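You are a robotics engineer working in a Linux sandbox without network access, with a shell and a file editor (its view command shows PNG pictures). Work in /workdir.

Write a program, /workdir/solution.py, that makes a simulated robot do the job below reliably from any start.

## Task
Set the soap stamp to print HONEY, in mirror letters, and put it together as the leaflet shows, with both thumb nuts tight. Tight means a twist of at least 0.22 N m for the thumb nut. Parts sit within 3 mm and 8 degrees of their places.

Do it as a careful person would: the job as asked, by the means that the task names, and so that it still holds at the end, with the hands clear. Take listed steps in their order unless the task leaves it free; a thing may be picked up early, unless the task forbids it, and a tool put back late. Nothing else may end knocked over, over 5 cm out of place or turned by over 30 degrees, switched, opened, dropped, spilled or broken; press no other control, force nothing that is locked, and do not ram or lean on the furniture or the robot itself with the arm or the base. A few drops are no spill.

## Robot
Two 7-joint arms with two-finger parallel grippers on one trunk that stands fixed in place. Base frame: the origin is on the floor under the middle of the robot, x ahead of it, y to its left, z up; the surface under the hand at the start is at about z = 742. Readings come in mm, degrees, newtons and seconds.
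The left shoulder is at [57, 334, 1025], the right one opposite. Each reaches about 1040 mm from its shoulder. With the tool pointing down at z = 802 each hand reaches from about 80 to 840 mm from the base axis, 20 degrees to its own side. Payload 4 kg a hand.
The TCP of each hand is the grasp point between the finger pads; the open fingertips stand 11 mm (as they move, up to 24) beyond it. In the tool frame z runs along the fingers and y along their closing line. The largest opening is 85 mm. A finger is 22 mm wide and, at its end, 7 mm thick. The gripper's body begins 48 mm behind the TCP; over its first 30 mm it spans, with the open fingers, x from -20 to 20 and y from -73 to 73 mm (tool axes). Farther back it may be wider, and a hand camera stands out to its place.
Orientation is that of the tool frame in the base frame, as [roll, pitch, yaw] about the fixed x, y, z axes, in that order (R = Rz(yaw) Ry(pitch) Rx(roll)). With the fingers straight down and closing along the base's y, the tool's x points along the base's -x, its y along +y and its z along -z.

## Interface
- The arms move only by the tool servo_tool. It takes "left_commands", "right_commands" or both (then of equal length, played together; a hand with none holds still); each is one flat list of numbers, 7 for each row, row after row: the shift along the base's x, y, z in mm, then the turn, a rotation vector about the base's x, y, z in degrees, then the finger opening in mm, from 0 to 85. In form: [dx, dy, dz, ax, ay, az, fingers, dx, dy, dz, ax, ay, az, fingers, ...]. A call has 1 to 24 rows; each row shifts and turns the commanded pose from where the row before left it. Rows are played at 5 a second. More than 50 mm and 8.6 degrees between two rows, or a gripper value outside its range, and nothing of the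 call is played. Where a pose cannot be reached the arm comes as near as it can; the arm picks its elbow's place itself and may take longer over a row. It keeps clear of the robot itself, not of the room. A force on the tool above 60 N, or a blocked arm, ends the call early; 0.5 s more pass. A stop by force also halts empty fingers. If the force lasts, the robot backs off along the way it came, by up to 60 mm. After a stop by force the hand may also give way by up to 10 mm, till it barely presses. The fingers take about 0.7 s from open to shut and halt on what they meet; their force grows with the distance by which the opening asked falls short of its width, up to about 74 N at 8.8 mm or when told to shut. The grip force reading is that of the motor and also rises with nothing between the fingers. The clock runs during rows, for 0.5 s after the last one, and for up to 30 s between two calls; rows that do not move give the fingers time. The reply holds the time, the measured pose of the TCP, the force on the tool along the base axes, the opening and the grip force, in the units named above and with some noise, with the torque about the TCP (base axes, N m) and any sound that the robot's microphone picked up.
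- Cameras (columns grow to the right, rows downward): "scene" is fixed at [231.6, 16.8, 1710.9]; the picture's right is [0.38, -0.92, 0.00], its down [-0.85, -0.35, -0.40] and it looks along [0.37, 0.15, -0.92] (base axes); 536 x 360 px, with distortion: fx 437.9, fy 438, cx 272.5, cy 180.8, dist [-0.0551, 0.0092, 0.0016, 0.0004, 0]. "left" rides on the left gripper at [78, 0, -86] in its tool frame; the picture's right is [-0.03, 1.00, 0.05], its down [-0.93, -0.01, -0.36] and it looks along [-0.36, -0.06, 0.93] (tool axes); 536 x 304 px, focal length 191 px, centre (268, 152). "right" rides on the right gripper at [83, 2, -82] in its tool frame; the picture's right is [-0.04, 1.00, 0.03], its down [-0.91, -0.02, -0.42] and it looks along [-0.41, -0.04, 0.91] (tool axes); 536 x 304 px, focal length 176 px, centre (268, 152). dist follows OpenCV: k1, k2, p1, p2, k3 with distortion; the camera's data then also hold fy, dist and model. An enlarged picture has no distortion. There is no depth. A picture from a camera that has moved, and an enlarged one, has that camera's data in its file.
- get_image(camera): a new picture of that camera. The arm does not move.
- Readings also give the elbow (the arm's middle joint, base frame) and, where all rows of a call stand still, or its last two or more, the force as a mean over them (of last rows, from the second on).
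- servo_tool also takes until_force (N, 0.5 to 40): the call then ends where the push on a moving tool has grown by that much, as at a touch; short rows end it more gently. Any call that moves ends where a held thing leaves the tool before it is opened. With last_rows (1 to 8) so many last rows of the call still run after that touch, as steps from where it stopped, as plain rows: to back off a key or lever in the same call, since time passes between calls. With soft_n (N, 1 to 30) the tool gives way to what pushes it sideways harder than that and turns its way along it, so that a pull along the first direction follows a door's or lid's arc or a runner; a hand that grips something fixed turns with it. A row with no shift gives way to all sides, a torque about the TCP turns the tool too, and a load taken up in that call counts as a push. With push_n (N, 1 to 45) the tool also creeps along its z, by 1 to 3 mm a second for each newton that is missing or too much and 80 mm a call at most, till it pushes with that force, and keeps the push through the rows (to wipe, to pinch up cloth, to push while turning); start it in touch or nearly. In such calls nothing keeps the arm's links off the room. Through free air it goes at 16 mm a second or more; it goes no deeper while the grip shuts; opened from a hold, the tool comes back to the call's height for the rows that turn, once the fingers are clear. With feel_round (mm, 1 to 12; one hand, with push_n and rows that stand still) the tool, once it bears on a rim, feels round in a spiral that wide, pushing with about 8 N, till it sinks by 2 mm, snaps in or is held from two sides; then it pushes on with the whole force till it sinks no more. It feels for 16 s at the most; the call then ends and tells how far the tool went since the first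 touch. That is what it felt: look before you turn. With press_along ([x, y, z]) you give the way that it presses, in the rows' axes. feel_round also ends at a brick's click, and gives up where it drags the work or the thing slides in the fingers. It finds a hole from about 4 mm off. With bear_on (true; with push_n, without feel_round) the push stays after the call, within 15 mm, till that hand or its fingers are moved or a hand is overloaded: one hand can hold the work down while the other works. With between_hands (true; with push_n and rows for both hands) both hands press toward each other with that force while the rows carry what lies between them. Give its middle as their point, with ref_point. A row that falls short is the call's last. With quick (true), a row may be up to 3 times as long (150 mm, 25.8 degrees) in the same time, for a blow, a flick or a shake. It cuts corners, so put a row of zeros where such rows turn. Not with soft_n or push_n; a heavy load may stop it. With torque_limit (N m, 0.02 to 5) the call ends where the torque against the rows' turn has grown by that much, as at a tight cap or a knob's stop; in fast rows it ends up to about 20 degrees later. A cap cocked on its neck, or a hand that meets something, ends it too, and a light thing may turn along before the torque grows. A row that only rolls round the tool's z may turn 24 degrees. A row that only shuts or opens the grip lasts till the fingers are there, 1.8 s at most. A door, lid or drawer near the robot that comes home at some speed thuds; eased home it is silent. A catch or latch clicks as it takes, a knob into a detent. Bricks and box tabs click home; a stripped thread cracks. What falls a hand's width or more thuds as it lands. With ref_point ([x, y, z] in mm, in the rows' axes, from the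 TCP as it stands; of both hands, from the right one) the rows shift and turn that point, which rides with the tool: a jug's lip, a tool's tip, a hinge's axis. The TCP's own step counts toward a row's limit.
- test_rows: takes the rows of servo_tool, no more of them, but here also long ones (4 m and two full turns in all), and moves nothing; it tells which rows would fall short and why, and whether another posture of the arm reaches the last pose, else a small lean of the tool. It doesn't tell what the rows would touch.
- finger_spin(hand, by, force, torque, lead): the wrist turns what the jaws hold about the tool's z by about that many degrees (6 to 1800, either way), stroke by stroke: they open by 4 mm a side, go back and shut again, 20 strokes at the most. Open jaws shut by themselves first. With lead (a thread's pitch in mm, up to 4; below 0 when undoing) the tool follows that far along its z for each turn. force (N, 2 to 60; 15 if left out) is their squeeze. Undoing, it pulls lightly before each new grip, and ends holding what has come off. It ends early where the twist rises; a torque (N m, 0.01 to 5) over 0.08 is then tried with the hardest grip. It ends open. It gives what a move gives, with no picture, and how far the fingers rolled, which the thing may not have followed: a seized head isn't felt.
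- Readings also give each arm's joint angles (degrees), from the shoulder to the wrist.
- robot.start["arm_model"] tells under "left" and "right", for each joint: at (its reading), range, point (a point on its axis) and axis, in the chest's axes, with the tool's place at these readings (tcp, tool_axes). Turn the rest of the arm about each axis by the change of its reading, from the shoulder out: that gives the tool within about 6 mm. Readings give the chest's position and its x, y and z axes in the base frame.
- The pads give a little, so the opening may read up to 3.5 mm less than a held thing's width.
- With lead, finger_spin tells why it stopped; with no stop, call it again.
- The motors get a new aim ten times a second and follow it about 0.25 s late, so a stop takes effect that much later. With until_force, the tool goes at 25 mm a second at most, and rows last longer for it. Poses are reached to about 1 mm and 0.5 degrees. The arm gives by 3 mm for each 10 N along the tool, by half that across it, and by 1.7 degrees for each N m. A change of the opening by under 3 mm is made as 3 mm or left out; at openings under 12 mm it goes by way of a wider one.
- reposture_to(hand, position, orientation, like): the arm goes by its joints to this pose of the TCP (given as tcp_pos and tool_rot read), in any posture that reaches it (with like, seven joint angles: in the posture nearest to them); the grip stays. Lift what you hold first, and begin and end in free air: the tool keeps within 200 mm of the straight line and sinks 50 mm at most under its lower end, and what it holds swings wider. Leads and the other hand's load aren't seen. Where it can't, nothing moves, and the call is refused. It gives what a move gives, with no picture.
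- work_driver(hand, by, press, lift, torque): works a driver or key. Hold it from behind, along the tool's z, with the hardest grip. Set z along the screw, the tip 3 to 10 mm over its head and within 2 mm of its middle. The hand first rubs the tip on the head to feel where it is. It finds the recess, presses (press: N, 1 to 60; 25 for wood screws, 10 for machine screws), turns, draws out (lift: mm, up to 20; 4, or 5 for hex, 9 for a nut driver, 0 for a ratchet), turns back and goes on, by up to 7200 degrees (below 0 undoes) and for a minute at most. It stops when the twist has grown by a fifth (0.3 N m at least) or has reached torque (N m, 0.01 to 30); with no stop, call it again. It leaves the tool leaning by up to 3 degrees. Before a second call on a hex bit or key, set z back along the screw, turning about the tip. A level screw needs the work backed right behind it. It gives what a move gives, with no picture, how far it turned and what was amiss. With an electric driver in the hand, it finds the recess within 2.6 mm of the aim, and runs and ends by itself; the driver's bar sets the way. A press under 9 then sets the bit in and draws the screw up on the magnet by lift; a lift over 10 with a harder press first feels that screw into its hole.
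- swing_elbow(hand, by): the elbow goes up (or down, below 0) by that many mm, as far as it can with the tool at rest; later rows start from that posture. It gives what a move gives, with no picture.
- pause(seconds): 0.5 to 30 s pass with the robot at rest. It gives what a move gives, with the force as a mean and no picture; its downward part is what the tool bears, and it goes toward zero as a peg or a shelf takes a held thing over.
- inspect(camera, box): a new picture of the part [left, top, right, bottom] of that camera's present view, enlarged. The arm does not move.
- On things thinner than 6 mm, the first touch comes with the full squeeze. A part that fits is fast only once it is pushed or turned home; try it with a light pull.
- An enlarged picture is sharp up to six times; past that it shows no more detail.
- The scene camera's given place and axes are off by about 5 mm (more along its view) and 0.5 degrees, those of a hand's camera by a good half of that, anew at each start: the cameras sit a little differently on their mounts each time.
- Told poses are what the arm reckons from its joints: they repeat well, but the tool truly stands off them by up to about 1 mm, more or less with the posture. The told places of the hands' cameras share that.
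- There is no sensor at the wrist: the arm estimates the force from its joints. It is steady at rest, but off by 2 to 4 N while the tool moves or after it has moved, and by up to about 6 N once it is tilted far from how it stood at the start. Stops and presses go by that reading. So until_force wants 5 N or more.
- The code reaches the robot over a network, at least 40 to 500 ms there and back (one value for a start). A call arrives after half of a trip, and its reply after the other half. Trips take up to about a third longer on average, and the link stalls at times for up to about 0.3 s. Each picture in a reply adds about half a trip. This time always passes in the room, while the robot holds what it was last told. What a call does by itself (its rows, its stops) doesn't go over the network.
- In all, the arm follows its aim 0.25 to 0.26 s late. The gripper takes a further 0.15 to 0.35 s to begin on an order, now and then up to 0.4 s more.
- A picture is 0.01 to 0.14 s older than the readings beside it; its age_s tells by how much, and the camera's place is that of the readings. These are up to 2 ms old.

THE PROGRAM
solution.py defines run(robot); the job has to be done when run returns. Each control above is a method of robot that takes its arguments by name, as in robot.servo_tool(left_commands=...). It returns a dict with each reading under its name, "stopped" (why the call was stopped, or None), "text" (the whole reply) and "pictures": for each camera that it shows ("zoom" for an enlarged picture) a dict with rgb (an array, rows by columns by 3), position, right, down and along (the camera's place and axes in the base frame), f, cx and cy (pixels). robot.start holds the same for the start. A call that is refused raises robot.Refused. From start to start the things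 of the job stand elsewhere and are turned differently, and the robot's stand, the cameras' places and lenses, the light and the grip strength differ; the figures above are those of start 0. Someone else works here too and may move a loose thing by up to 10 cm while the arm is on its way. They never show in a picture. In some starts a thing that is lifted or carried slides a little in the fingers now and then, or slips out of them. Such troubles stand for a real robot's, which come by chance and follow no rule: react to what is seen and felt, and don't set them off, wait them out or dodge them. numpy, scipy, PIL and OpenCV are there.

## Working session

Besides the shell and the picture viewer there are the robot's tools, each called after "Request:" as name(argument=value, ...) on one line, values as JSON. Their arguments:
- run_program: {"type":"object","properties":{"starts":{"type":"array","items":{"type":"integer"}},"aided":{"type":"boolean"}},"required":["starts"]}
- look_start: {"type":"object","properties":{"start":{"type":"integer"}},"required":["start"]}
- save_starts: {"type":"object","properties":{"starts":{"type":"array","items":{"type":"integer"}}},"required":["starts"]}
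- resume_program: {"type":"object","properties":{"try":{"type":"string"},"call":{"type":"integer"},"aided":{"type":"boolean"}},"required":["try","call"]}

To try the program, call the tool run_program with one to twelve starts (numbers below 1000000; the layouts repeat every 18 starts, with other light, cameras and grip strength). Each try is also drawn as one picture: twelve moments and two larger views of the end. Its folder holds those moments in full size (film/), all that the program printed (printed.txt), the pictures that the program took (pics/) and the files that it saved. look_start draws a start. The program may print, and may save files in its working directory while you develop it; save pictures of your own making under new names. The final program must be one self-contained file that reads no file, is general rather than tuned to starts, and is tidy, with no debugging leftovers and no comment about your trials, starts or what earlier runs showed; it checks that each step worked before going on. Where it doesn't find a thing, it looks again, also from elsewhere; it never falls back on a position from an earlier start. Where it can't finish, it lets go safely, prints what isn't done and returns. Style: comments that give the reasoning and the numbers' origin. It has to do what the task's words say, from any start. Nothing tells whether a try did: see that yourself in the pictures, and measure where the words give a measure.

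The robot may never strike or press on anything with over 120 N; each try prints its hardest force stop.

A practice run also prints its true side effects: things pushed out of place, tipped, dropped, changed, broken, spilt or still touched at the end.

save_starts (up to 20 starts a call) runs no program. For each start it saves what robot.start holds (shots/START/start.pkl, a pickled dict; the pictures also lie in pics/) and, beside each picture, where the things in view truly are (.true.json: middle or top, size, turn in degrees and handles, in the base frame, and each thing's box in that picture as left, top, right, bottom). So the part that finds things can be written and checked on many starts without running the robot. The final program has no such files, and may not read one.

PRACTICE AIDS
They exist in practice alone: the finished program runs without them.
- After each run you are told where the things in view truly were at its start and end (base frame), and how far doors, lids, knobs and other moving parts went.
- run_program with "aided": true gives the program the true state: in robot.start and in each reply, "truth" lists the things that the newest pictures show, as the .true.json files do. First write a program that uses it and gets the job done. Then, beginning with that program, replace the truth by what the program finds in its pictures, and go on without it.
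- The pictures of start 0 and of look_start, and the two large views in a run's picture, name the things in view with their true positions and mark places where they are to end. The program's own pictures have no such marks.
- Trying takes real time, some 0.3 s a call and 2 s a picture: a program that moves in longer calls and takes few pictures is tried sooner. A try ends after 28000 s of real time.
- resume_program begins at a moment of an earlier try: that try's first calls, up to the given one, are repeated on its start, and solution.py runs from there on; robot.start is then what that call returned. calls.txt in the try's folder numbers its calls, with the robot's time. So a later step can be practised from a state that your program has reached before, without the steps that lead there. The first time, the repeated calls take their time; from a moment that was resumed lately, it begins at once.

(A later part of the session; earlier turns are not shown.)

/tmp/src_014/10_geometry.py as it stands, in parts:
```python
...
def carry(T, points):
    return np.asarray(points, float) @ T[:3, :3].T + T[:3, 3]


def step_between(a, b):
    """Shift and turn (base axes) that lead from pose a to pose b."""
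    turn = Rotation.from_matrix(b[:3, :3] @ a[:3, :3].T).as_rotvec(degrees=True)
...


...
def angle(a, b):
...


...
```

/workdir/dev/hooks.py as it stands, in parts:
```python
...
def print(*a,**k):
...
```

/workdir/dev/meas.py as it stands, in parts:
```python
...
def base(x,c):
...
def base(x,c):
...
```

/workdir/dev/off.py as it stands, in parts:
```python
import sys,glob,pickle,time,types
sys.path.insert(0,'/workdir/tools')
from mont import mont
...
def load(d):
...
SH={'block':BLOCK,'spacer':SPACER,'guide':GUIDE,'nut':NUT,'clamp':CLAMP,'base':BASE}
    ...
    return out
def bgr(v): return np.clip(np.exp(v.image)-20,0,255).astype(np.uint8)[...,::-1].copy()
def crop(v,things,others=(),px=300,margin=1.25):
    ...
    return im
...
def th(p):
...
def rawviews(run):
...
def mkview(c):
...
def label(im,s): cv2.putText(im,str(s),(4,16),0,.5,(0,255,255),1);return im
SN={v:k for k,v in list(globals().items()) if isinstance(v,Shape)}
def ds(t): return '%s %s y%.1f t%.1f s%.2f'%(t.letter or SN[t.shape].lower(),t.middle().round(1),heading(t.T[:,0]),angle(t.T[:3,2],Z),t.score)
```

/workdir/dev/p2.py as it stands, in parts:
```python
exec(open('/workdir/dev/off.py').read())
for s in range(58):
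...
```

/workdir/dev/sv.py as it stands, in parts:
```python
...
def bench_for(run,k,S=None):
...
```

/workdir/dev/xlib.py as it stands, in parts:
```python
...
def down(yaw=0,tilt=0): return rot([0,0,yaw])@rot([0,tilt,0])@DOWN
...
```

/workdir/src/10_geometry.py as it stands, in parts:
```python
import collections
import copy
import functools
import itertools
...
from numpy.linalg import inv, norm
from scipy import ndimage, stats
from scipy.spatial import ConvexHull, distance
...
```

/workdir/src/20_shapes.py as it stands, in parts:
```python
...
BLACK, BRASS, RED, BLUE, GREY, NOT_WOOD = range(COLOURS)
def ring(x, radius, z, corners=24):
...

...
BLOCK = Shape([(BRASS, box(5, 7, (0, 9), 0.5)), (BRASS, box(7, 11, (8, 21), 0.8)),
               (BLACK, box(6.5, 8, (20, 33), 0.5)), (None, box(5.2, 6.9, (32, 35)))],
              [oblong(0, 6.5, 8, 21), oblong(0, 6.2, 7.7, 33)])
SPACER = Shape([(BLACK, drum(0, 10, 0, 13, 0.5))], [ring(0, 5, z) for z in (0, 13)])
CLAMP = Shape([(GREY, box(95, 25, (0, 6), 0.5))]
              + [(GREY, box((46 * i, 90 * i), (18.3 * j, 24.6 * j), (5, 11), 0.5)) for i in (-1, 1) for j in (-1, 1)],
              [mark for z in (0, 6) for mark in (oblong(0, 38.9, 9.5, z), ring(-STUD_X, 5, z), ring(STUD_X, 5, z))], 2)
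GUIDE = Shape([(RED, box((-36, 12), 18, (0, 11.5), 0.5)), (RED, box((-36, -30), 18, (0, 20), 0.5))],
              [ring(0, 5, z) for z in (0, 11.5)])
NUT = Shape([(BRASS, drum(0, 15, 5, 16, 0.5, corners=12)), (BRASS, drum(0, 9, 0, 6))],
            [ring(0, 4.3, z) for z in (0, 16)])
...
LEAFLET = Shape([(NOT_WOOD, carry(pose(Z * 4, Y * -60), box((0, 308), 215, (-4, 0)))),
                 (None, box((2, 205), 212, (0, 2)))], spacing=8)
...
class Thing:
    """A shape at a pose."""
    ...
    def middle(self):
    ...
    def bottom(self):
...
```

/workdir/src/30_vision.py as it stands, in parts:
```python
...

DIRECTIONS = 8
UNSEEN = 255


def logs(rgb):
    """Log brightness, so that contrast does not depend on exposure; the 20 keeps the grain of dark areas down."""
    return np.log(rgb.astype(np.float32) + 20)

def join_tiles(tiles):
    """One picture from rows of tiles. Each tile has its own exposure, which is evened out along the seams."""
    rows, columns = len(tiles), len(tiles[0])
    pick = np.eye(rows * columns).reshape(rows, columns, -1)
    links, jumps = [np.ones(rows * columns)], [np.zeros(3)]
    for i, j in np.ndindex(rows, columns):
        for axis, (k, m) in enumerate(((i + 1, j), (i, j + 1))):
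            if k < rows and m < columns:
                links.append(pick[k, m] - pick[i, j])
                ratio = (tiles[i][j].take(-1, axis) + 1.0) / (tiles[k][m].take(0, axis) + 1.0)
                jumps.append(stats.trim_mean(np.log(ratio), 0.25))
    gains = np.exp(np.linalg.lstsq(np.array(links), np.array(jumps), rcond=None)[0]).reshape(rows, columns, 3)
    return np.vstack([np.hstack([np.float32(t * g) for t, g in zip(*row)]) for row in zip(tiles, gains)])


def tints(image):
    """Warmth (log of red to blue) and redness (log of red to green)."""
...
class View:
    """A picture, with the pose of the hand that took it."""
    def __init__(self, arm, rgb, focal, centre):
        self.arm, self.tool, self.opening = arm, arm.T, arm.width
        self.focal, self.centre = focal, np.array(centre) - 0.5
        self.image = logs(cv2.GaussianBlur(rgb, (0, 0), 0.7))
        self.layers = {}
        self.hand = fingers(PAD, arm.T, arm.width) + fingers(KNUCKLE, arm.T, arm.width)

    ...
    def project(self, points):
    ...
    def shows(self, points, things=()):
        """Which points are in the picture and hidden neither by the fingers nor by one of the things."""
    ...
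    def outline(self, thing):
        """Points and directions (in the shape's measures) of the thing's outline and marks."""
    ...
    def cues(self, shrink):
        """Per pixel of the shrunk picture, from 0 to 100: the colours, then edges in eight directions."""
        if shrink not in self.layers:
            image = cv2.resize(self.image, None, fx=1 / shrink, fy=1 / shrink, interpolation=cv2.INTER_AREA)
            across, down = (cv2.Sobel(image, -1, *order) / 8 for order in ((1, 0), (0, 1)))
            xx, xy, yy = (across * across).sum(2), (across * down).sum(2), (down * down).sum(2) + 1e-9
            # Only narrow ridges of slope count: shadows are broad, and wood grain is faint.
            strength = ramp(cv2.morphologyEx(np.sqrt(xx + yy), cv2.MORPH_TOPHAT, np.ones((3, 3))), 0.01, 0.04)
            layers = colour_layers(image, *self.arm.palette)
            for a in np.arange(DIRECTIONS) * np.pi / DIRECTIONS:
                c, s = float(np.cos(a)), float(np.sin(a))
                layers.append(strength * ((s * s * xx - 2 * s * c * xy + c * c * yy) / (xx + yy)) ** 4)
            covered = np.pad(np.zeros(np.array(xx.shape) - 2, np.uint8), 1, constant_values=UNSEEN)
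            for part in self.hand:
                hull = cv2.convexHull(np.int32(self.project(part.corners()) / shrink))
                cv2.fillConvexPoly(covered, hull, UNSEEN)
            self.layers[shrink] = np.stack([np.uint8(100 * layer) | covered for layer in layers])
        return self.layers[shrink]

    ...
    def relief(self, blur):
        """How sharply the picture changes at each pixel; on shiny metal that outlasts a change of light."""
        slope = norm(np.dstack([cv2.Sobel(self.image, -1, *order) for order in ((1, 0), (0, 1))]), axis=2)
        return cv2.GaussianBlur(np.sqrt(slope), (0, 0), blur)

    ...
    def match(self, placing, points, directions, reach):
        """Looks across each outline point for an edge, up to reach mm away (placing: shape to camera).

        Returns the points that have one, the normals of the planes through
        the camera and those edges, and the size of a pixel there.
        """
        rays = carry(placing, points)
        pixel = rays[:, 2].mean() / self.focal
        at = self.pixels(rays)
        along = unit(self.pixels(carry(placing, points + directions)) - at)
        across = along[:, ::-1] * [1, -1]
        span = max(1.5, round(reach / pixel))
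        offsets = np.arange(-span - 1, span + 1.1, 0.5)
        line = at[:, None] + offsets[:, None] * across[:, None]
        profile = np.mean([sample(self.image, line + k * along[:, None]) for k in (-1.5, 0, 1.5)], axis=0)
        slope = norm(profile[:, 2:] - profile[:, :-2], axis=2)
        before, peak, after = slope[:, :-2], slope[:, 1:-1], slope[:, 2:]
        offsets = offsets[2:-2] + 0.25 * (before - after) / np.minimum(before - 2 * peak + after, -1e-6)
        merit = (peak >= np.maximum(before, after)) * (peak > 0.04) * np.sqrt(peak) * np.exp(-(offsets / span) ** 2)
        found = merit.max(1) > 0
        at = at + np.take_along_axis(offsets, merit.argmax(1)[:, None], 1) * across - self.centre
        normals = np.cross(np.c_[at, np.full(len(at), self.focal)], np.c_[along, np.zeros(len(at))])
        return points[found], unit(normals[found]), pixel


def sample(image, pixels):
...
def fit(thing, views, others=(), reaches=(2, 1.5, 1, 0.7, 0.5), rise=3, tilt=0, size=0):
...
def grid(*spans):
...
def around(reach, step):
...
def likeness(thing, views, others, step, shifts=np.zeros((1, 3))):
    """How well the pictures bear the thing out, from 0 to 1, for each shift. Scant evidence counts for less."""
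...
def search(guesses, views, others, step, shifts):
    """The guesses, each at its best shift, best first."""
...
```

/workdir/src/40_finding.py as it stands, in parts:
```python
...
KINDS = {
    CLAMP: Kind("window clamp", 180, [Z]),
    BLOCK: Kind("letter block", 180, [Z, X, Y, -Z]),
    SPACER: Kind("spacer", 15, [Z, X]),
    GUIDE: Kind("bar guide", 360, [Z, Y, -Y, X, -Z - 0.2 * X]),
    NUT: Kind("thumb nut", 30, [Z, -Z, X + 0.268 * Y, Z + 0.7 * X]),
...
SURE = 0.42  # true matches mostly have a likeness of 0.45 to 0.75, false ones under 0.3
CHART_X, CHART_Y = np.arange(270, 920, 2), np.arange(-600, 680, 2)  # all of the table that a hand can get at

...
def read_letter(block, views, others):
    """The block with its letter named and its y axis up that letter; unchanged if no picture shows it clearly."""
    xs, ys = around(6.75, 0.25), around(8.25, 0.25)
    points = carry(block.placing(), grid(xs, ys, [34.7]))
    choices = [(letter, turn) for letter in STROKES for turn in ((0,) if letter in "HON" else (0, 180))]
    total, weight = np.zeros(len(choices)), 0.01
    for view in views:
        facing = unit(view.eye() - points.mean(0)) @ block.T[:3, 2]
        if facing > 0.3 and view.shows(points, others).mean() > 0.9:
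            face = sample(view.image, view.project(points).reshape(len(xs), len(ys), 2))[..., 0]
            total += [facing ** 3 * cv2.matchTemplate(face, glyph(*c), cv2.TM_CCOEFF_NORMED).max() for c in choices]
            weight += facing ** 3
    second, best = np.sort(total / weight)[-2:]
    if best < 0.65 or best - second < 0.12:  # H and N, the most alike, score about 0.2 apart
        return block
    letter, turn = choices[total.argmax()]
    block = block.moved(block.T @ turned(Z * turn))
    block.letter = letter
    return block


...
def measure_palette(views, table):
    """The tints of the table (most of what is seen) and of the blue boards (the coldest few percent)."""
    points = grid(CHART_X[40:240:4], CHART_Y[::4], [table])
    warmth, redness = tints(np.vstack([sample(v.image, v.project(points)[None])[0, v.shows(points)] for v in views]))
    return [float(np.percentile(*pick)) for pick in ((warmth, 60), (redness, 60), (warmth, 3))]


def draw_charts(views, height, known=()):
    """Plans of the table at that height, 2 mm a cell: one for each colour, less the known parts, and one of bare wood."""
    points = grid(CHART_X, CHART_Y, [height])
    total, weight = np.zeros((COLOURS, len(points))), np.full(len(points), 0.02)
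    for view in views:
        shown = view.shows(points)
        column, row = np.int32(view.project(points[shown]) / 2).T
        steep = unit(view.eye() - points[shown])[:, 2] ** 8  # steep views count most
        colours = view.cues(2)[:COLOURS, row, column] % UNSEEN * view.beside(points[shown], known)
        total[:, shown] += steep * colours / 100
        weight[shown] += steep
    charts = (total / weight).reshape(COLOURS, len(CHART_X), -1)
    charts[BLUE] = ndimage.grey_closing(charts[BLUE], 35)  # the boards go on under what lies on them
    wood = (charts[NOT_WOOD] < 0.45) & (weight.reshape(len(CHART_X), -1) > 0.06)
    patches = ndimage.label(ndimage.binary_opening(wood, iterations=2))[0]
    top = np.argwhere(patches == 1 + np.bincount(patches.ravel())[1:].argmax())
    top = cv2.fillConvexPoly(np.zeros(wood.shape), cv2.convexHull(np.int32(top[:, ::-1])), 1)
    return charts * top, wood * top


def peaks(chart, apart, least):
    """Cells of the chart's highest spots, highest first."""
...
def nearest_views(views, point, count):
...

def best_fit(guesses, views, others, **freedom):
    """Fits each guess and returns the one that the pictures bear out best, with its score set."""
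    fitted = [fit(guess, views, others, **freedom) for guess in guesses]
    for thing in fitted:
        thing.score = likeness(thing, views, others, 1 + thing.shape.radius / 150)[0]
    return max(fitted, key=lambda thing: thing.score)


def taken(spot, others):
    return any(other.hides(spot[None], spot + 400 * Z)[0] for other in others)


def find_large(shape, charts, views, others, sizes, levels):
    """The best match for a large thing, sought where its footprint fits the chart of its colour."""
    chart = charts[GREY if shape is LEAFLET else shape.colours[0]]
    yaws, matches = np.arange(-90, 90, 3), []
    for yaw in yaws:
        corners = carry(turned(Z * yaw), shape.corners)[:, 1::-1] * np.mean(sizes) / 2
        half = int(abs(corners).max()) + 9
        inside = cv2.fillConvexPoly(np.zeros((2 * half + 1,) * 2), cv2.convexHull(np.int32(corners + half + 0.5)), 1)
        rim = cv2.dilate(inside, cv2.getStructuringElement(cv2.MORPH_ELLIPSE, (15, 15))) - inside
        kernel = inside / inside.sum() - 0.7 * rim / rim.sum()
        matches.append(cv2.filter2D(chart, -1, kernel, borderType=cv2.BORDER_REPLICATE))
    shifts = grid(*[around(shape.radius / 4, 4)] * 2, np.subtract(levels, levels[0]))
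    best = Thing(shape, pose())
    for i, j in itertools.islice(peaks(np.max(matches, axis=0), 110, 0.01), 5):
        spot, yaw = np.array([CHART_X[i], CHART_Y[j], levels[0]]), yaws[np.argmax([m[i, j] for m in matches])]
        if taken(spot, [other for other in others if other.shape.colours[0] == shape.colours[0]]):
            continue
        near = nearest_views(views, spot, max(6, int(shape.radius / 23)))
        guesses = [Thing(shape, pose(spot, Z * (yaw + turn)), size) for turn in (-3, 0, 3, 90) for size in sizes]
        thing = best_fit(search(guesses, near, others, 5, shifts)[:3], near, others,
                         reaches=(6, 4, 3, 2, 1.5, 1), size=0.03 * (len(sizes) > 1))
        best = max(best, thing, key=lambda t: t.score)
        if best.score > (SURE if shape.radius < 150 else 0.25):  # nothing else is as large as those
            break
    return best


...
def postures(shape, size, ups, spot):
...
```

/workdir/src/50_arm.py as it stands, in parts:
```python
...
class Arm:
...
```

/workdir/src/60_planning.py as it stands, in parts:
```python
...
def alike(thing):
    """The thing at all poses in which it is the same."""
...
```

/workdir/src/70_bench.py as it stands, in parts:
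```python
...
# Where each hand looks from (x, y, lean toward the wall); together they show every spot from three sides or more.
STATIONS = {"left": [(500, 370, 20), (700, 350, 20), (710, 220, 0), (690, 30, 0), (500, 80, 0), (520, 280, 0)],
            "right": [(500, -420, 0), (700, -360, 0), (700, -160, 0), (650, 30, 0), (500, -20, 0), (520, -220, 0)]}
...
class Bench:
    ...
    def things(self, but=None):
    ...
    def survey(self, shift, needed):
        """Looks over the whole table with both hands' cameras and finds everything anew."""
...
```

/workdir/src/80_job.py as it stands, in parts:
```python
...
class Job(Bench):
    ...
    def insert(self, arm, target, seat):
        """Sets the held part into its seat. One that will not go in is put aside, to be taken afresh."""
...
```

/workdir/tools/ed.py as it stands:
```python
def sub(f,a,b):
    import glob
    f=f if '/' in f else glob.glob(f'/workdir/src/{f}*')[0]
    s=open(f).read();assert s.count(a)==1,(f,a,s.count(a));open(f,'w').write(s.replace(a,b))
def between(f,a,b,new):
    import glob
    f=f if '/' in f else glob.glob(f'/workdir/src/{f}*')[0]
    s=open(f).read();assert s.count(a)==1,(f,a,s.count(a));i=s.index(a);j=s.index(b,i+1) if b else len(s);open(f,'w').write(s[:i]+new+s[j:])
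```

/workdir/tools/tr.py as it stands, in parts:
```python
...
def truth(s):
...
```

```bash
cd /workdir && python - <<'E'
import sys;sys.path.insert(0,'/workdir/tools')
from ed import *
sub('10',"from scipy import ndimage, stats","from scipy import ndimage")
sub('10',"import collections\n","import collections\nimport contextlib\n")
between('30',"DIRECTIONS = 8","def join_tiles",'''DIRECTIONS = 8
UNSEEN = 255
GRADES = np.float32(10000)  # pictures are kept as 16-bit numbers, to save memory


''')
sub('30',"""                jumps.append(stats.trim_mean(np.log(ratio), 0.25))""","""                jumps.append(np.percentile(np.log(ratio), range(25, 76), axis=0).mean(0))""")
sub('30',"""        self.image = logs(cv2.GaussianBlur(rgb, (0, 0), 0.7))
""","""        # Log brightness, so that contrast does not depend on exposure; the 20 keeps the grain of dark areas down.
        self.image = np.uint16(GRADES * np.log(cv2.GaussianBlur(rgb, (0, 0), 0.7) + 20))
""")
sub('30',"""interpolation=cv2.INTER_AREA)
            across""","""interpolation=cv2.INTER_AREA) / GRADES
            across""")
sub('30',"cv2.Sobel(self.image, -1, *order)","cv2.Sobel(self.image / GRADES, -1, *order)")
sub('30',"for k in (-1.5, 0, 1.5)], axis=0)","for k in (-1.5, 0, 1.5)], axis=0) / GRADES")
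sub('40',"""    warmth, redness = tints(np.vstack([sample(v.image, v.project(points)[None])[0, v.shows(points)] for v in views]))
""","""    seen = [sample(view.image, view.project(points)[None])[0, view.shows(points)] for view in views]
    warmth, redness = tints(np.vstack(seen) / GRADES)
""")
sub('40',"reshape(len(xs), len(ys), 2))[..., 0]","reshape(len(xs), len(ys), 2))[..., 0] / GRADES")
sub('70','"left": [(500, 370, 20),','"left": [(500, 370, 35),')
sub('/workdir/dev/off.py',"np.exp(v.image)-20","np.exp(v.image/GRADES)-20")
E
cat > dev/e1.py <<'E'
# true posture against its best rival, in the recorded close-ups
exec(open('/workdir/dev/off.py').read())
for run in sys.argv[1:]:
    R=rawviews(run);o=[]
    for i in range(len(R)-1):
        if R[i]['where'][-1]=='examine'==R[i+1]['where'][-1] and R[i]['where']==R[i+1]['where'] and norm((R[i]['T']-R[i+1]['T'])[:2,3])<5:
            V=[mkview(c) for c in R[i:i+2]];v=V[1]
            ch=[k for k,(a,b) in enumerate(zip(V[0].things,v.things)) if norm(a.T-b.T)>0]
            loose=[t for t in v.things[1+v.mounted:] if t.shape in KINDS]
            tip=carry(v.tool,Z*20);part=min(loose,key=lambda t:norm((t.middle()-tip)[:2]));others=[t for t in v.things if t is not part]
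            seen=best_fit(search([part],V,others,1,grid(around(5,1),around(5,1),[0])),V,others,reaches=(1,.7,.5,.4),rise=0)
            t0=time.time();sh=part.shape
            G=postures(sh,part.size,KINDS[sh].ups,np.r_[seen.middle()[:2],seen.bottom()])
            bare=Thing(sh,seen.T,seen.size)
            G=[g for g in G if min(norm(step_between(a.T,g.T)[3:]) for a in alike(bare))>25]
            G=search(G,V,others,1.5,grid(around(6,1.5),around(6,1.5),[0]))[:3]
            r=best_fit(G,V,others,tilt=5,rise=0)
            o.append('%s%s %.2f/%.2f/%.2f'%(SN[sh][:2],'*' if v.where[-2]=='let_go' else '',seen.score,likeness(bare,V,others,1+sh.radius/150)[0],r.score))
    print(run,' '.join(o),'%.1f'%(time.time()-t0))
E
(python dev/e1.py 015_start11 015_start3 015_start4 & python dev/e1.py 015_start1 015_start9; wait)
```

```text
015_start1 BL 0.63/0.63/0.29 BL* 0.77/0.77/0.34 BL 0.62/0.61/0.28 BL* 0.63/0.61/0.28 BL 0.57/0.57/0.28 BL* 0.64/0.64/0.28 BL 0.67/0.67/0.30 BL 0.61/0.64/0.32 BL 0.62/0.67/0.31 BL* 0.59/0.57/0.30 BL 0.63/0.64/0.24 BL* 0.62/0.61/0.25 BL 0.63/0.62/0.25 BL* 0.58/0.54/0.30 BL 0.65/0.70/0.27 BL* 0.68/0.66/0.26 BL 0.66/0.63/0.28 BL 0.53/0.53/0.25 BL* 0.48/0.48/0.27 BL 0.62/0.62/0.24 BL 0.59/0.59/0.27 BL 0.43/0.43/0.25 BL 0.57/0.61/0.28 BL 0.19/0.19/0.11 BL 0.64/0.64/0.29 BL 0.63/0.63/0.31 BL* 0.68/0.68/0.23 BL 0.69/0.68/0.32 BL* 0.60/0.55/0.24 BL 0.59/0.59/0.32 BL* 0.61/0.57/0.33 BL 0.61/0.61/0.24 BL* 0.56/0.52/0.21 SP 0.48/0.48/0.23 SP* 0.72/0.72/0.32 SP 0.58/0.58/0.25 SP 0.58/0.58/0.31 SP* 0.73/0.73/0.41 CL 0.67/0.67/0.02 CL* 0.60/0.60/0.03 GU 0.66/0.66/0.74 GU* 0.54/0.54/0.36 GU 0.83/0.83/0.44 GU* 0.67/0.67/0.35 NU 0.73/0.73/0.48 NU* 0.71/0.71/0.43 NU 0.69/0.69/0.42 NU* 0.63/0.63/0.41 0.4
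015_start9 BL 0.14/0.14/0.09 BL 0.68/0.68/0.43 BL 0.54/0.54/0.24 BL* 0.58/0.58/0.26 BL 0.68/0.68/0.30 BL 0.50/0.51/0.27 BL* 0.72/0.73/0.31 BL 0.56/0.56/0.23 BL 0.54/0.54/0.29 BL 0.54/0.53/0.28 BL* 0.59/0.59/0.28 BL 0.63/0.63/0.25 BL* 0.59/0.58/0.25 BL 0.58/0.56/0.29 BL* 0.53/0.49/0.25 BL 0.66/0.62/0.31 BL* 0.60/0.56/0.26 BL 0.58/0.60/0.24 BL* 0.56/0.61/0.23 BL 0.52/0.54/0.25 BL* 0.54/0.56/0.23 SP 0.53/0.53/0.35 SP* 0.64/0.64/0.41 SP 0.56/0.56/0.29 SP* 0.69/0.69/0.38 CL 0.54/0.54/0.03 CL* 0.52/0.52/0.03 GU 0.85/0.85/0.63 GU* 0.64/0.64/0.35 GU 0.81/0.81/0.69 GU* 0.62/0.62/0.38 NU 0.64/0.64/0.48 NU* 0.74/0.74/0.42 NU 0.67/0.67/0.38 NU* 0.69/0.69/0.57 NU 0.67/0.67/0.48 NU* 0.56/0.56/0.40 0.3
015_start11 BL 0.65/0.64/0.35 BL* 0.67/0.65/0.34 BL 0.49/0.44/0.27 BL* 0.56/0.55/0.29 BL 0.53/0.50/0.22 BL* 0.59/0.56/0.22 BL 0.61/0.57/0.19 BL* 0.58/0.52/0.25 BL 0.58/0.55/0.29 BL* 0.51/0.48/0.29 SP 0.44/0.44/0.23 SP* 0.61/0.61/0.40 SP 0.69/0.69/0.35 SP* 0.65/0.65/0.42 CL 0.65/0.65/0.03 CL* 0.57/0.57/0.05 GU 0.80/0.80/0.64 GU* 0.77/0.77/0.62 GU 0.71/0.71/0.63 GU* 0.60/0.60/0.55 GU 0.37/0.37/0.74 GU 0.81/0.81/0.60 GU* 0.61/0.61/0.61 NU 0.68/0.68/0.56 NU* 0.77/0.77/0.47 NU 0.65/0.65/0.44 NU* 0.69/0.69/0.44 NU 0.68/0.68/0.49 NU* 0.50/0.50/0.38 0.3
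015_start3 BL 0.56/0.53/0.29 BL* 0.67/0.67/0.27 BL 0.50/0.44/0.37 BL* 0.58/0.56/0.34 BL 0.56/0.56/0.35 BL* 0.59/0.59/0.31 BL 0.56/0.55/0.31 BL* 0.50/0.45/0.25 BL 0.60/0.58/0.32 BL* 0.63/0.58/0.37 BL 0.63/0.63/0.29 BL 0.59/0.62/0.27 BL 0.57/0.60/0.28 BL* 0.65/0.63/0.29 BL 0.60/0.58/0.32 BL* 0.64/0.59/0.33 BL 0.59/0.57/0.27 BL* 0.67/0.64/0.32 SP 0.46/0.46/0.23 SP* 0.74/0.74/0.48 SP 0.44/0.44/0.22 SP* 0.66/0.66/0.43 CL 0.64/0.64/0.02 CL* 0.49/0.49/0.06 GU 0.84/0.84/0.75 GU* 0.53/0.53/0.53 GU 0.85/0.85/0.72 GU 0.85/0.85/0.67 GU* 0.66/0.66/0.49 NU 0.67/0.67/0.51 NU* 0.55/0.55/0.39 NU 0.59/0.59/0.48 NU 0.59/0.59/0.46 NU* 0.64/0.64/0.44 0.4
015_start4 BL 0.57/0.54/0.28 BL* 0.71/0.71/0.30 BL 0.62/0.59/0.23 BL* 0.60/0.55/0.32 BL 0.55/0.53/0.22 BL* 0.61/0.57/0.30 BL 0.60/0.59/0.28 BL* 0.64/0.59/0.28 BL 0.56/0.54/0.29 BL* 0.64/0.59/0.32 SP 0.79/0.79/0.45 SP* 0.69/0.69/0.36 SP 0.74/0.74/0.43 SP* 0.71/0.71/0.37 CL 0.65/0.65/0.04 CL* 0.58/0.58/0.05 GU 0.78/0.78/0.55 GU* 0.63/0.63/0.64 GU 0.82/0.82/0.69 GU* 0.62/0.62/0.56 NU 0.60/0.60/0.46 NU 0.65/0.65/0.48 NU* 0.66/0.66/0.45 NU 0.63/0.63/0.45 NU 0.67/0.67/0.45 NU* 0.69/0.69/0.48 0.3
```

```bash
cd /workdir && cat > dev/e2.py <<'E'
exec(open('/workdir/dev/off.py').read())
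out=[]
for run in ['015_start1','015_start3','015_start4','015_start9','015_start11','015_start17']:
    R=rawviews(run)
    for i in range(len(R)-1):
        if R[i]['where'][-1]=='examine'==R[i+1]['where'][-1] and R[i]['where']==R[i+1]['where'] and norm((R[i]['T']-R[i+1]['T'])[:2,3])<5:
            c=R[i+1];T=[th(p) for p in c['things']];tip=carry(c['T'],Z*20)
            k=min([k for k in range(1+c['mounted'],len(T)) if T[k].shape in KINDS],key=lambda k:norm((T[k].middle()-tip)[:2]))
            out.append((run,i,k,R[i:i+2]))
pickle.dump(out,open('/workdir/dev/close.pkl','wb'))
ims=[]
for run,i,k,raw in out:
    if raw[1]['things'][k][0]=='GUIDE' and len(ims)<15:
        v=mkview(raw[0]);p=th(raw[1]['things'][k]);ims.append(label(crop(v,[p],px=300),run[9:]+' %d'%i))
cv2.imwrite('/workdir/pics/g.png',np.vstack([np.hstack(ims[i:i+5]) for i in (0,5,10)]))
E
python dev/e2.py; echo ok
```

```text
ok
```

View /workdir/pics/g.png

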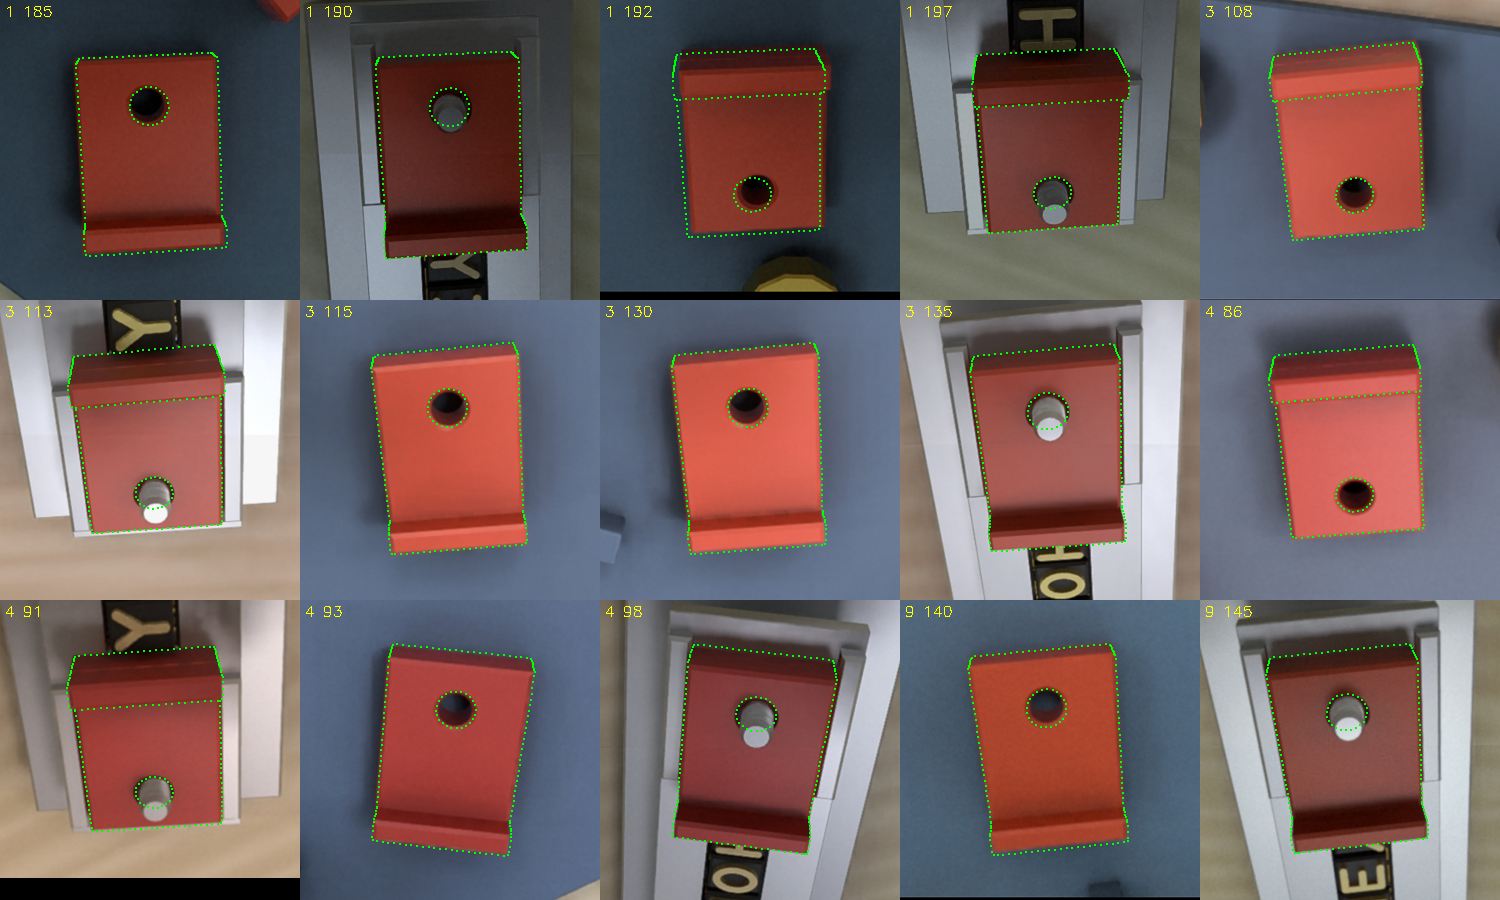

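```bash
cd /workdir && python - <<'E'
import sys;sys.path.insert(0,'/workdir/tools')
from ed import *
sub('20',"""              [ring(0, 5, z) for z in (0, 11.5)])""","""              [ring(0, 5, z) for z in (0, 11.5)]
              + [np.array([(-30, -17.5, 11.5), (-30, 17.5, 11.5), (-30, 17.5, 19.7), (-30, -17.5, 19.7)])])""")
E
cat > dev/e3.py <<'E'
exec(open('/workdir/dev/off.py').read())
for run,i,k,raw in pickle.load(open('/workdir/dev/close.pkl','rb')):
    if raw[1]['things'][k][0]!='GUIDE': continue
    V=[mkview(c) for c in raw];part=V[1].things[k];others=[t for t in V[1].things if t is not part];sh=part.shape
    seen=best_fit(search([part],V,others,1,grid(around(5,1),around(5,1),[0])),V,others,reaches=(1,.7,.5,.4),rise=0)
    G=postures(sh,part.size,KINDS[sh].ups,np.r_[seen.middle()[:2],seen.bottom()])
    G=[g for g in G if min(norm(step_between(a.T,g.T)[3:]) for a in alike(seen))>25]
    r=best_fit(search(G,V,others,1.5,grid(around(6,1.5),around(6,1.5),[0]))[:3],V,others,rise=0)
    n=lambda t:sum(len(v.outline(t)[0]) for v in V)
    print(run[9:],i,ds(seen)[-24:],n(seen),'|',ds(r)[-24:],n(r))
E
python dev/e3.py; python - <<'E'
import sys,collections;sys.path.insert(0,'/workdir/tools')
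from tr import truth
c=collections.defaultdict(list)
for s in range(58):
    try:
        for t in truth(s):
            if t['tilt']>2: c[t['name'].split()[-1]].append(int(t['tilt']))
    except Exception as e: pass
for k in c: print(k,sorted(c[k]))
E
```

```text
1 185 768.1] y-58.3 t0.0 s0.74 436 | 4. ] y-58.1 t168.7 s0.75 335
1 190  801.7] y22.0 t0.0 s0.48 436 | 97.7] y18.5 t168.7 s0.41 336
1 192 67.8] y-110.0 t0.0 s0.81 488 | .7] y-107.9 t168.7 s0.40 415
1 197 01.7] y-156.8 t0.0 s0.66 486 | .7] y-150.6 t168.7 s0.36 416
3 108 756. ] y-80.7 t0.0 s0.81 488 | 2.4] y-80.8 t168.7 s0.52 414
3 113 785.2] y179.7 t0.0 s0.50 486 | 1.6] y179.7 t168.7 s0.52 416
3 115 756.1] y-94.3 t0.0 s0.85 436 | 2.6] y-94.1 t168.7 s0.73 362
3 130 756.3] y-72.6 t0.0 s0.83 436 | 2.7] y-72.6 t168.7 s0.67 362
3 135  785.2] y-1.7 t0.0 s0.63 436 | 81.6] y-0.2 t168.7 s0.51 362
4 86 764.8] y139.6 t0.0 s0.73 486 | 764.8] y-40.4 t0.0 s0.50 436
4 91 794.5] y146.1 t0.0 s0.60 486 | 0.8] y146.1 t168.7 s0.60 416
4 93 64.8] y-135.0 t0.0 s0.83 436 | .2] y-134.5 t168.7 s0.66 363
4 98 794.5] y-33.8 t0.0 s0.65 437 | 0.8] y-33.3 t168.7 s0.52 362
9 140 61.4] y-169.3 t0.0 s0.80 436 | .4] y-169.2 t168.7 s0.63 362
9 145 6 794.5] y6.4 t0.0 s0.57 438 | 790.5] y3.1 t168.7 s0.37 362
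9 147 761.2] y-17.8 t0.0 s0.77 488 | 7.2] y-17.9 t168.7 s0.46 414
9 152 94.5] y-174.3 t0.0 s0.59 486 | .5] y-166.0 t168.7 s0.31 417
11 75 761.4] y159.6 t0.0 s0.74 486 | 7.8] y160.6 t168.7 s0.52 414
11 79 754.2] y-59.9 t0.0 s0.74 486 | 0.6] y-59.6 t168.7 s0.46 414
11 81 754.2] y-59.8 t0.0 s0.74 436 | 0.6] y-60.2 t168.7 s0.59 363
11 86  790.6] y50.2 t0.0 s0.63 436 | 87. ] y49.9 t168.7 s0.50 362
11 88 .2] y-156.0 t166.8 s0.35 418 | 60. ] y-155.9 t0.0 s0.70 461
11 102 62.7] y-154.5 t0.0 s0.74 486 |  762.7] y25.5 t0.0 s0.50 436
11 107 90.6] y-130.7 t0.0 s0.57 484 | . ] y-130.5 t168.7 s0.60 416
17 133 750.4] y151.0 t0.0 s0.76 488 | 750.4] y-29.1 t0.0 s0.45 436
17 138 783.6] y138.6 t0.0 s0.55 486 | 9.6] y138.3 t168.7 s0.62 416
17 140 750.2] y175.5 t0.0 s0.82 436 | 6.2] y175.0 t168.7 s0.63 362
nut [10, 10, 11, 37, 37, 38, 38, 41, 43, 43, 43]
block [77, 81, 90, 90, 90, 90, 90, 90, 90, 90, 90, 90, 90, 90, 90, 90, 90, 90, 90, 90, 90, 90, 90, 90, 90, 90, 90, 90, 90, 90, 90, 90, 90, 90, 90, 90, 90, 90, 90, 90, 90, 90, 90, 90, 90, 90, 90, 90, 90, 90, 90, 90, 90, 90, 90, 90, 90, 90, 90, 90, 104, 104, 105, 106]
```

```bash
cd /workdir && python - <<'E'
import sys;sys.path.insert(0,'/workdir/tools')
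from ed import *
between('40','def best_fit(','def taken(','''def best_fit(guesses, views, others, **freedom):
    """Fits each guess and returns the best, with its score set. It also counts how many edges a fit accounts for."""
    fitted = [fit(guess, views, others, **freedom) for guess in guesses]
    for thing in fitted:
        thing.score = likeness(thing, views, others, 1 + thing.shape.radius / 150)[0]
    return max(fitted, key=lambda thing: thing.score ** 2 * sum(len(view.outline(thing)[0]) for view in views))


''')
sub('40',"""    for i, j in itertools.islice(peaks(np.max(matches, axis=0), 110, 0.01), 5):
        spot, yaw = np.array([CHART_X[i], CHART_Y[j], levels[0]]), yaws[np.argmax([m[i, j] for m in matches])]
        if taken(spot, [other for other in others if other.shape.colours[0] == shape.colours[0]]):
            continue
""","""    for i, j in itertools.islice(peaks(np.max(matches, axis=0), 110, 0.01), 12):
        spot, yaw = np.array([CHART_X[i], CHART_Y[j], levels[0]]), yaws[np.argmax([m[i, j] for m in matches])]
        if taken(spot, [other for other in others if other.shape.colours[0] in (shape.colours[0], NOT_WOOD)]):
            continue
""")
sub('40',"    return charts * top, wood * top","    return charts * cv2.erode(top, np.ones((15, 15))), wood * top")
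sub('40',"np.arange(270, 920, 2)","np.arange(270, 970, 2)")
E
cat > dev/r1.py <<'E'
# replays first surveys from scratch and compares with the truth
exec(open('/workdir/dev/off.py').read())
import resource
nl=[0];_ml=match_leaning
def match_leaning(*a): nl[0]+=1;return _ml(*a)
for run in sys.argv[1:]:
    s=int(run.split('start')[1]);f=open(f'/workdir/runs/{run}/views.pkl','rb');R=[pickle.load(f) for i in range(18)]
    j=Job(types.SimpleNamespace(start=pickle.load(open(f'/workdir/shots/{s}/start.pkl','rb'))))
    def nxt(arm,*a):
        c=R.pop(0);assert c['arm']==arm.name;arm.T=c['T'];arm.width=c['width']
        return View(arm,np.float32(cv2.imdecode(c['rgb'],1)[...,::-1]),c['focal'],c['centre'])
    Arm.look=Arm.picture=nxt;Arm.grip=Arm.rest=Bench.fly=Bench.park=lambda *a:None
    t0=time.process_time();nl[0]=0
    try: j.survey((0,0),BLOCK)
    except Setback as e: print(run,e);continue
    o=[];T=truth(s)
    for t in j.loose:
        c=[u for u in T if SH.get(u['name'].split()[-1]) is t.shape]
        u=min(c,key=lambda u:norm(u['centre']-t.middle())) if c else dict(centre=0,tilt=0,name='? ? ?');d=norm(u['centre']-t.middle());tilt=angle(t.T[:3,2],Z)
        if t.shape is SPACER: tilt=min(tilt,180-tilt)
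        if d>2.5 or abs(tilt-u['tilt'])>8 or t.score<SURE or t.letter and t.letter!=u['name'].split()[2].upper(): o.append('%s d%.1f t%.0f/%.0f s%.2f'%(t.letter or SN[t.shape],d,tilt,u['tilt'],t.score))
    print(run,'%.0fs'%(time.process_time()-t0),'mem %.0f'%(resource.getrusage(0).ru_maxrss/1024),'lean',nl[0],'n',len(j.loose),'fix',' '.join('%.2f'%t.score for t in j.fixtures),j.fixtures[0].middle().round(),'; '.join(o),flush=True)
    del j
E
(python dev/r1.py 015_start{1,3,4,8,9} & python dev/r1.py 015_start{11,17} 014_start{0,2,13}; wait)
```

```text
015_start1 75s mem 535 lean 0 n 14 fix 0.24 0.48 0.31 [901.  16. 876.] L d42.3 t0/0 s0.46
015_start3 33s mem 537 lean 0 n 14 fix 0.34 0.56 0.33 [922.  68. 880.] 
015_start4 43s mem 541 lean 0 n 14 fix 0.31 0.51 0.41 [901.  32. 868.] CLAMP d5.9 t0/0 s0.22
015_start11 176s mem 530 lean 11 n 14 fix 0.30 0.48 0.30 [866. 149. 873.] GUIDE d2.8 t0/0 s0.43; CLAMP d1.9 t0/0 s0.42; E d1.3 t0/0 s0.40
015_start8 45s mem 543 lean 1 n 14 fix 0.35 0.46 0.42 [958. 123. 880.] L d44.1 t0/0 s0.53; K d37.8 t0/0 s0.45
015_start9 45s mem 543 lean 0 n 14 fix 0.32 0.47 0.37 [862. 170. 866.] 
015_start17 186s mem 537 lean 12 n 14 fix 0.28 0.44 0.38 [946. 277. 869.] BLOCK d0.9 t90/90 s0.40
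014_start0 42s mem 539 lean 0 n 14 fix 0.29 0.45 0.32 [844. 175. 868.] 
014_start2 39s mem 540 lean 0 n 14 fix 0.29 0.46 0.38 [899.  33. 873.] 
014_start13 50s mem 547 lean 0 n 14 fix 0.28 0.60 0.32 [963. -91. 868.] 
```

```bash
cd /workdir && python - <<'E'
import sys;sys.path.insert(0,'/workdir/tools')
from ed import *
sub('40',"""    yaws, matches = np.arange(-90, 90, 3), []
    for yaw in yaws:
""","""    yaws, fits = np.zeros((2, *chart.shape))
    for yaw in range(-90, 90, 3):
""")
sub('40',"""        matches.append(cv2.filter2D(chart, -1, kernel, borderType=cv2.BORDER_REPLICATE))
""","""        match = cv2.filter2D(chart, -1, kernel, borderType=cv2.BORDER_REPLICATE)
        yaws[match > fits], fits = yaw, np.maximum(fits, match)
""")
sub('40',"peaks(np.max(matches, axis=0), 110, 0.01)","peaks(fits, 110, 0.01)")
sub('40',"yaws[np.argmax([m[i, j] for m in matches])]","yaws[i, j]")
E
cat > dev/g2.py <<'E'
exec(open('/workdir/dev/sv.py').read())
b,V=bench_for('015_start4',0)
charts=draw_charts(V,b.table+16)[0]
_bf=best_fit
def best_fit(G,*a,**k):
    for g in G: print('  ',ds(g),'->',ds(_bf([g],*a,**k)))
    print();return _bf(G,*a,**k)
L=find_large(LEAFLET,charts,V,[b.base],1+around(.125,.025),[b.table])
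r=find_large(CLAMP,charts,V,[b.base,L],[b.base.size],b.table+np.array([0,8,20])*b.base.size)
N=nearest_views(V,r.middle(),5)
cv2.imwrite('/workdir/pics/g.png',np.hstack([crop(v,[r],px=300) for v in N[:4]]+[cv2.resize(np.uint8(255*np.dstack([charts[GREY]]*3))[::-1,::-1],(548,300))]))
E
python dev/g2.py | head -24; python -m cProfile -s cumtime dev/r1.py 015_start1 | head -40 | cut -c1-130
```

```text
   leaflet [901.2  30.6 866.1] y-6.0 t0.0 s0.00 -> leaflet [900.9  31.2 868.2] y-6.3 t0.0 s0.32
   leaflet [917.9  57.3 883. ] y-6.0 t0.0 s0.00 -> leaflet [916.8  57.2 885.1] y-6.3 t0.0 s0.30
   leaflet [920.5  61.  886.4] y-6.0 t0.0 s0.00 -> leaflet [919.9  62.  888. ] y-6.3 t0.0 s0.33

   clamp [ 650. -174.  772.] y75.0 t0.0 s0.00 -> clamp [ 651.7 -171.8  772.2] y76.0 t0.0 s0.49
   clamp [ 650. -170.  772.] y78.0 t0.0 s0.00 -> clamp [ 651.7 -171.8  772.2] y76.0 t0.0 s0.50
   clamp [ 650. -174.  772.] y72.0 t0.0 s0.00 -> clamp [ 651.6 -171.8  772.2] y76.0 t0.0 s0.49

015_start1 78s mem 383 lean 0 n 14 fix 0.24 0.48 0.31 [901.  16. 876.] L d42.3 t0/0 s0.46
         20065740 function calls (20049562 primitive calls) in 75.830 seconds

   Ordered by: cumulative time

   ncalls  tottime  percall  cumtime  percall filename:lineno(function)
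    405/1    0.004    0.000   75.831   75.831 {built-in method builtins.exec}
        1    0.001    0.001   75.831   75.831 r1.py:1(<module>)
        1    0.000    0.000   74.584   74.584 70_bench.py:69(survey)
        1    0.000    0.000   72.990   72.990 70_bench.py:82(take_stock)
4390/4354    0.070    0.000   56.442    0.013 {built-in method builtins.sum}
    16993   39.794    0.002   56.029    0.003 30_vision.py:126(evidence)
     3978    0.066    0.000   55.059    0.014 30_vision.py:274(likeness)
    20959    0.086    0.000   54.923    0.003 30_vision.py:276(<genexpr>)
       75    0.019    0.000   53.069    0.708 30_vision.py:281(search)
        5    0.124    0.025   38.639    7.728 40_finding.py:123(find_large)
        4    0.000    0.000   37.574    9.393 70_bench.py:85(find)
        1    0.002    0.002   34.202   34.202 40_finding.py:196(find_parts)
       59    0.002    0.000   31.489    0.534 40_finding.py:172(match_lying)
       75    0.002    0.000   13.122    0.175 40_finding.py:111(best_fit)
      288    0.366    0.001   11.269    0.039 30_vision.py:197(adjust)
      285    0.002    0.000   10.861    0.038 30_vision.py:235(fit)
       59    0.001    0.000    9.143    0.155 40_finding.py:163(identify)
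    94988    0.158    0.000    9.133    0.000 20_shapes.py:172(hides)
    94988    5.929    0.000    8.975    0.000 20_shapes.py:159(struck)
    77661    1.379    0.000    8.209    0.000 30_vision.py:77(unhidden)
    26182    0.938    0.000    5.184    0.000 30_vision.py:99(outline)
  1084116    4.964    0.000    4.964    0.000 {method 'reduce' of 'numpy.ufunc' objects}
     9617    0.237    0.000    3.784    0.000 30_vision.py:92(shows)
     6783    1.065    0.000    3.140    0.000 30_vision.py:168(match)
    11904    0.139    0.000    2.739    0.000 30_vision.py:202(placings)
   762461    2.496    0.000    2.625    0.000 10_geometry.py:45(carry)
   227583    0.092    0.000    2.590    0.000 {method 'sum' of 'numpy.ndarray' objects}
   227583    0.055    0.000    2.498    0.000 _methods.py:49(_sum)
      300    2.321    0.008    2.321    0.008 {filter2D}
        6    0.456    0.076    2.261    0.377 40_finding.py:78(draw_charts)
   232355    1.010    0.000    2.224    0.000 _linalg.py:557(inv)
    13239    0.038    0.000    2.071    0.000 30_vision.py:237(<lambda>)
    17065    0.098    0.000    2.057    0.000 30_vision.py:88(beside)
    70587    0.289    0.000    2.042    0.000 30_vision.py:227(nudged)
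```

```bash
cd /workdir && python - <<'E'
import sys;sys.path.insert(0,'/workdir/tools')
from ed import *
sub('40',"""    shifts = grid(*[around(shape.radius / 4, 4)] * 2, np.subtract(levels, levels[0]))
""","""    step = 1 + shape.radius / 70
    shifts = grid(*[around(shape.radius / 4, step)] * 2, np.subtract(levels, levels[0]))
""")
sub('40',"search(guesses, near, others, 5, shifts)[:3]","search(guesses, near, others, 1.4 * step, shifts)[:3]")
E
export OMP_NUM_THREADS=1 OPENBLAS_NUM_THREADS=1; (python dev/r1.py 015_start{1,3,4,8,9} 014_start{0,2} & python dev/r1.py 015_start{11,17} 014_start13; wait)
```

```text
015_start11 49s mem 377 lean 1 n 14 fix 0.30 0.47 0.30 [865. 152. 871.] GUIDE d2.8 t0/0 s0.43; CLAMP d1.9 t0/0 s0.42
015_start1 64s mem 381 lean 0 n 14 fix 0.23 0.48 0.31 [894.   3. 868.] L d42.3 t0/0 s0.47
015_start3 32s mem 384 lean 0 n 14 fix 0.34 0.56 0.33 [905.  92. 864.] 
015_start4 37s mem 389 lean 0 n 14 fix 0.32 0.51 0.41 [901.  32. 869.] 
015_start8 40s mem 389 lean 1 n 14 fix 0.35 0.46 0.42 [958. 123. 880.] L d44.1 t0/0 s0.53; K d36.1 t0/0 s0.45
015_start9 39s mem 389 lean 0 n 14 fix 0.35 0.47 0.37 [870. 189. 878.] 
015_start17 181s mem 395 lean 12 n 14 fix 0.27 0.44 0.38 [935. 247. 852.] BLOCK d1.0 t90/90 s0.40
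014_start0 36s mem 389 lean 0 n 14 fix 0.29 0.45 0.32 [844. 175. 868.] 
014_start13 47s mem 395 lean 0 n 14 fix 0.28 0.60 0.32 [963. -91. 868.] 
014_start2 33s mem 389 lean 0 n 14 fix 0.29 0.46 0.38 [898.  33. 873.] 
```

```bash
cd /workdir && cat dev/x_torque.py | head -30; grep "finger_spin" runs/015_start11/log.txt | cut -c1-420 | sed -n '3,4p;9,12p'
```

```text
_assemble=Job.assemble
def _exp(self):
    _assemble(self)
    if len(self.mounted)<12 or self.lifts>15: return
    seat=SEATS[-1];_,arm,T=self.over_stud(seat.x,NUT_HOME+9);w=29*self.base.size;T=raised(T,fingertip(w))
    def tr(tag):
        t=arm.robot.get_image(camera=arm.name)['truth']
        n=min((x for x in t if 'nut' in x['name']),key=lambda x:norm(np.array(x['centre'][:2])-T[:2,3]))
        _say('TORQ',tag,n['centre'],n['yaw'],[(x['centre'][:2],x['yaw']) for x in t if 'base' in x['name']])
    self.hover(arm,T,50);arm.grip(w+PLAY);arm.lower(T,8);tr('done')
    def spin(by,q):
        arm.settle(frame(T[:3,3],arm.T[:3,0],-Z))
        r=arm.call('finger_spin',hand=arm.name,by=by,force=20,torque=q,lead=1.25*np.sign(by));tr((by,q,r[arm.name+'_torque'][2]))
    spin(-90,1.0)
    for q in(.08,.15,.22,.32,.32,.4,.5,.65): spin(120,q)
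Job.assemble=_exp
[905 1311 v121]   reply finger_spin {'hand': 'left', 'by': 720, 'force': 20, 'torque': 0.32, 'lead': 1.25}  | fingers rolled: 720.0 | strokes: 6
[907 1343 v121]   reply finger_spin {'hand': 'left', 'by': 720, 'force': 20, 'torque': 0.32, 'lead': 1.25} the twist at the wrist rose to the torque asked for | fingers rolled: 302.0 | strokes: 4
[987 1669 v130]   reply finger_spin {'hand': 'right', 'by': -90, 'force': 20, 'torque': 1.0, 'lead': np.float64(-1.25)}  | fingers rolled: -90.0 | strokes: 2
[993 1689 v130]   reply finger_spin {'hand': 'right', 'by': 120, 'force': 20, 'torque': 0.08, 'lead': np.float64(1.25)} the twist at the wrist rose to the torque asked for | fingers rolled: 68.0 | strokes: 3
[996 1704 v130]   reply finger_spin {'hand': 'right', 'by': 120, 'force': 20, 'torque': 0.15, 'lead': np.float64(1.25)} the twist at the wrist rose to the torque asked for | fingers rolled: 1.0 | strokes: 2
[1000 1718 v130]   reply finger_spin {'hand': 'right', 'by': 120, 'force': 20, 'torque': 0.22, 'lead': np.float64(1.25)} the twist at the wrist rose to the torque asked for | fingers rolled: 1.0 | strokes: 2
```

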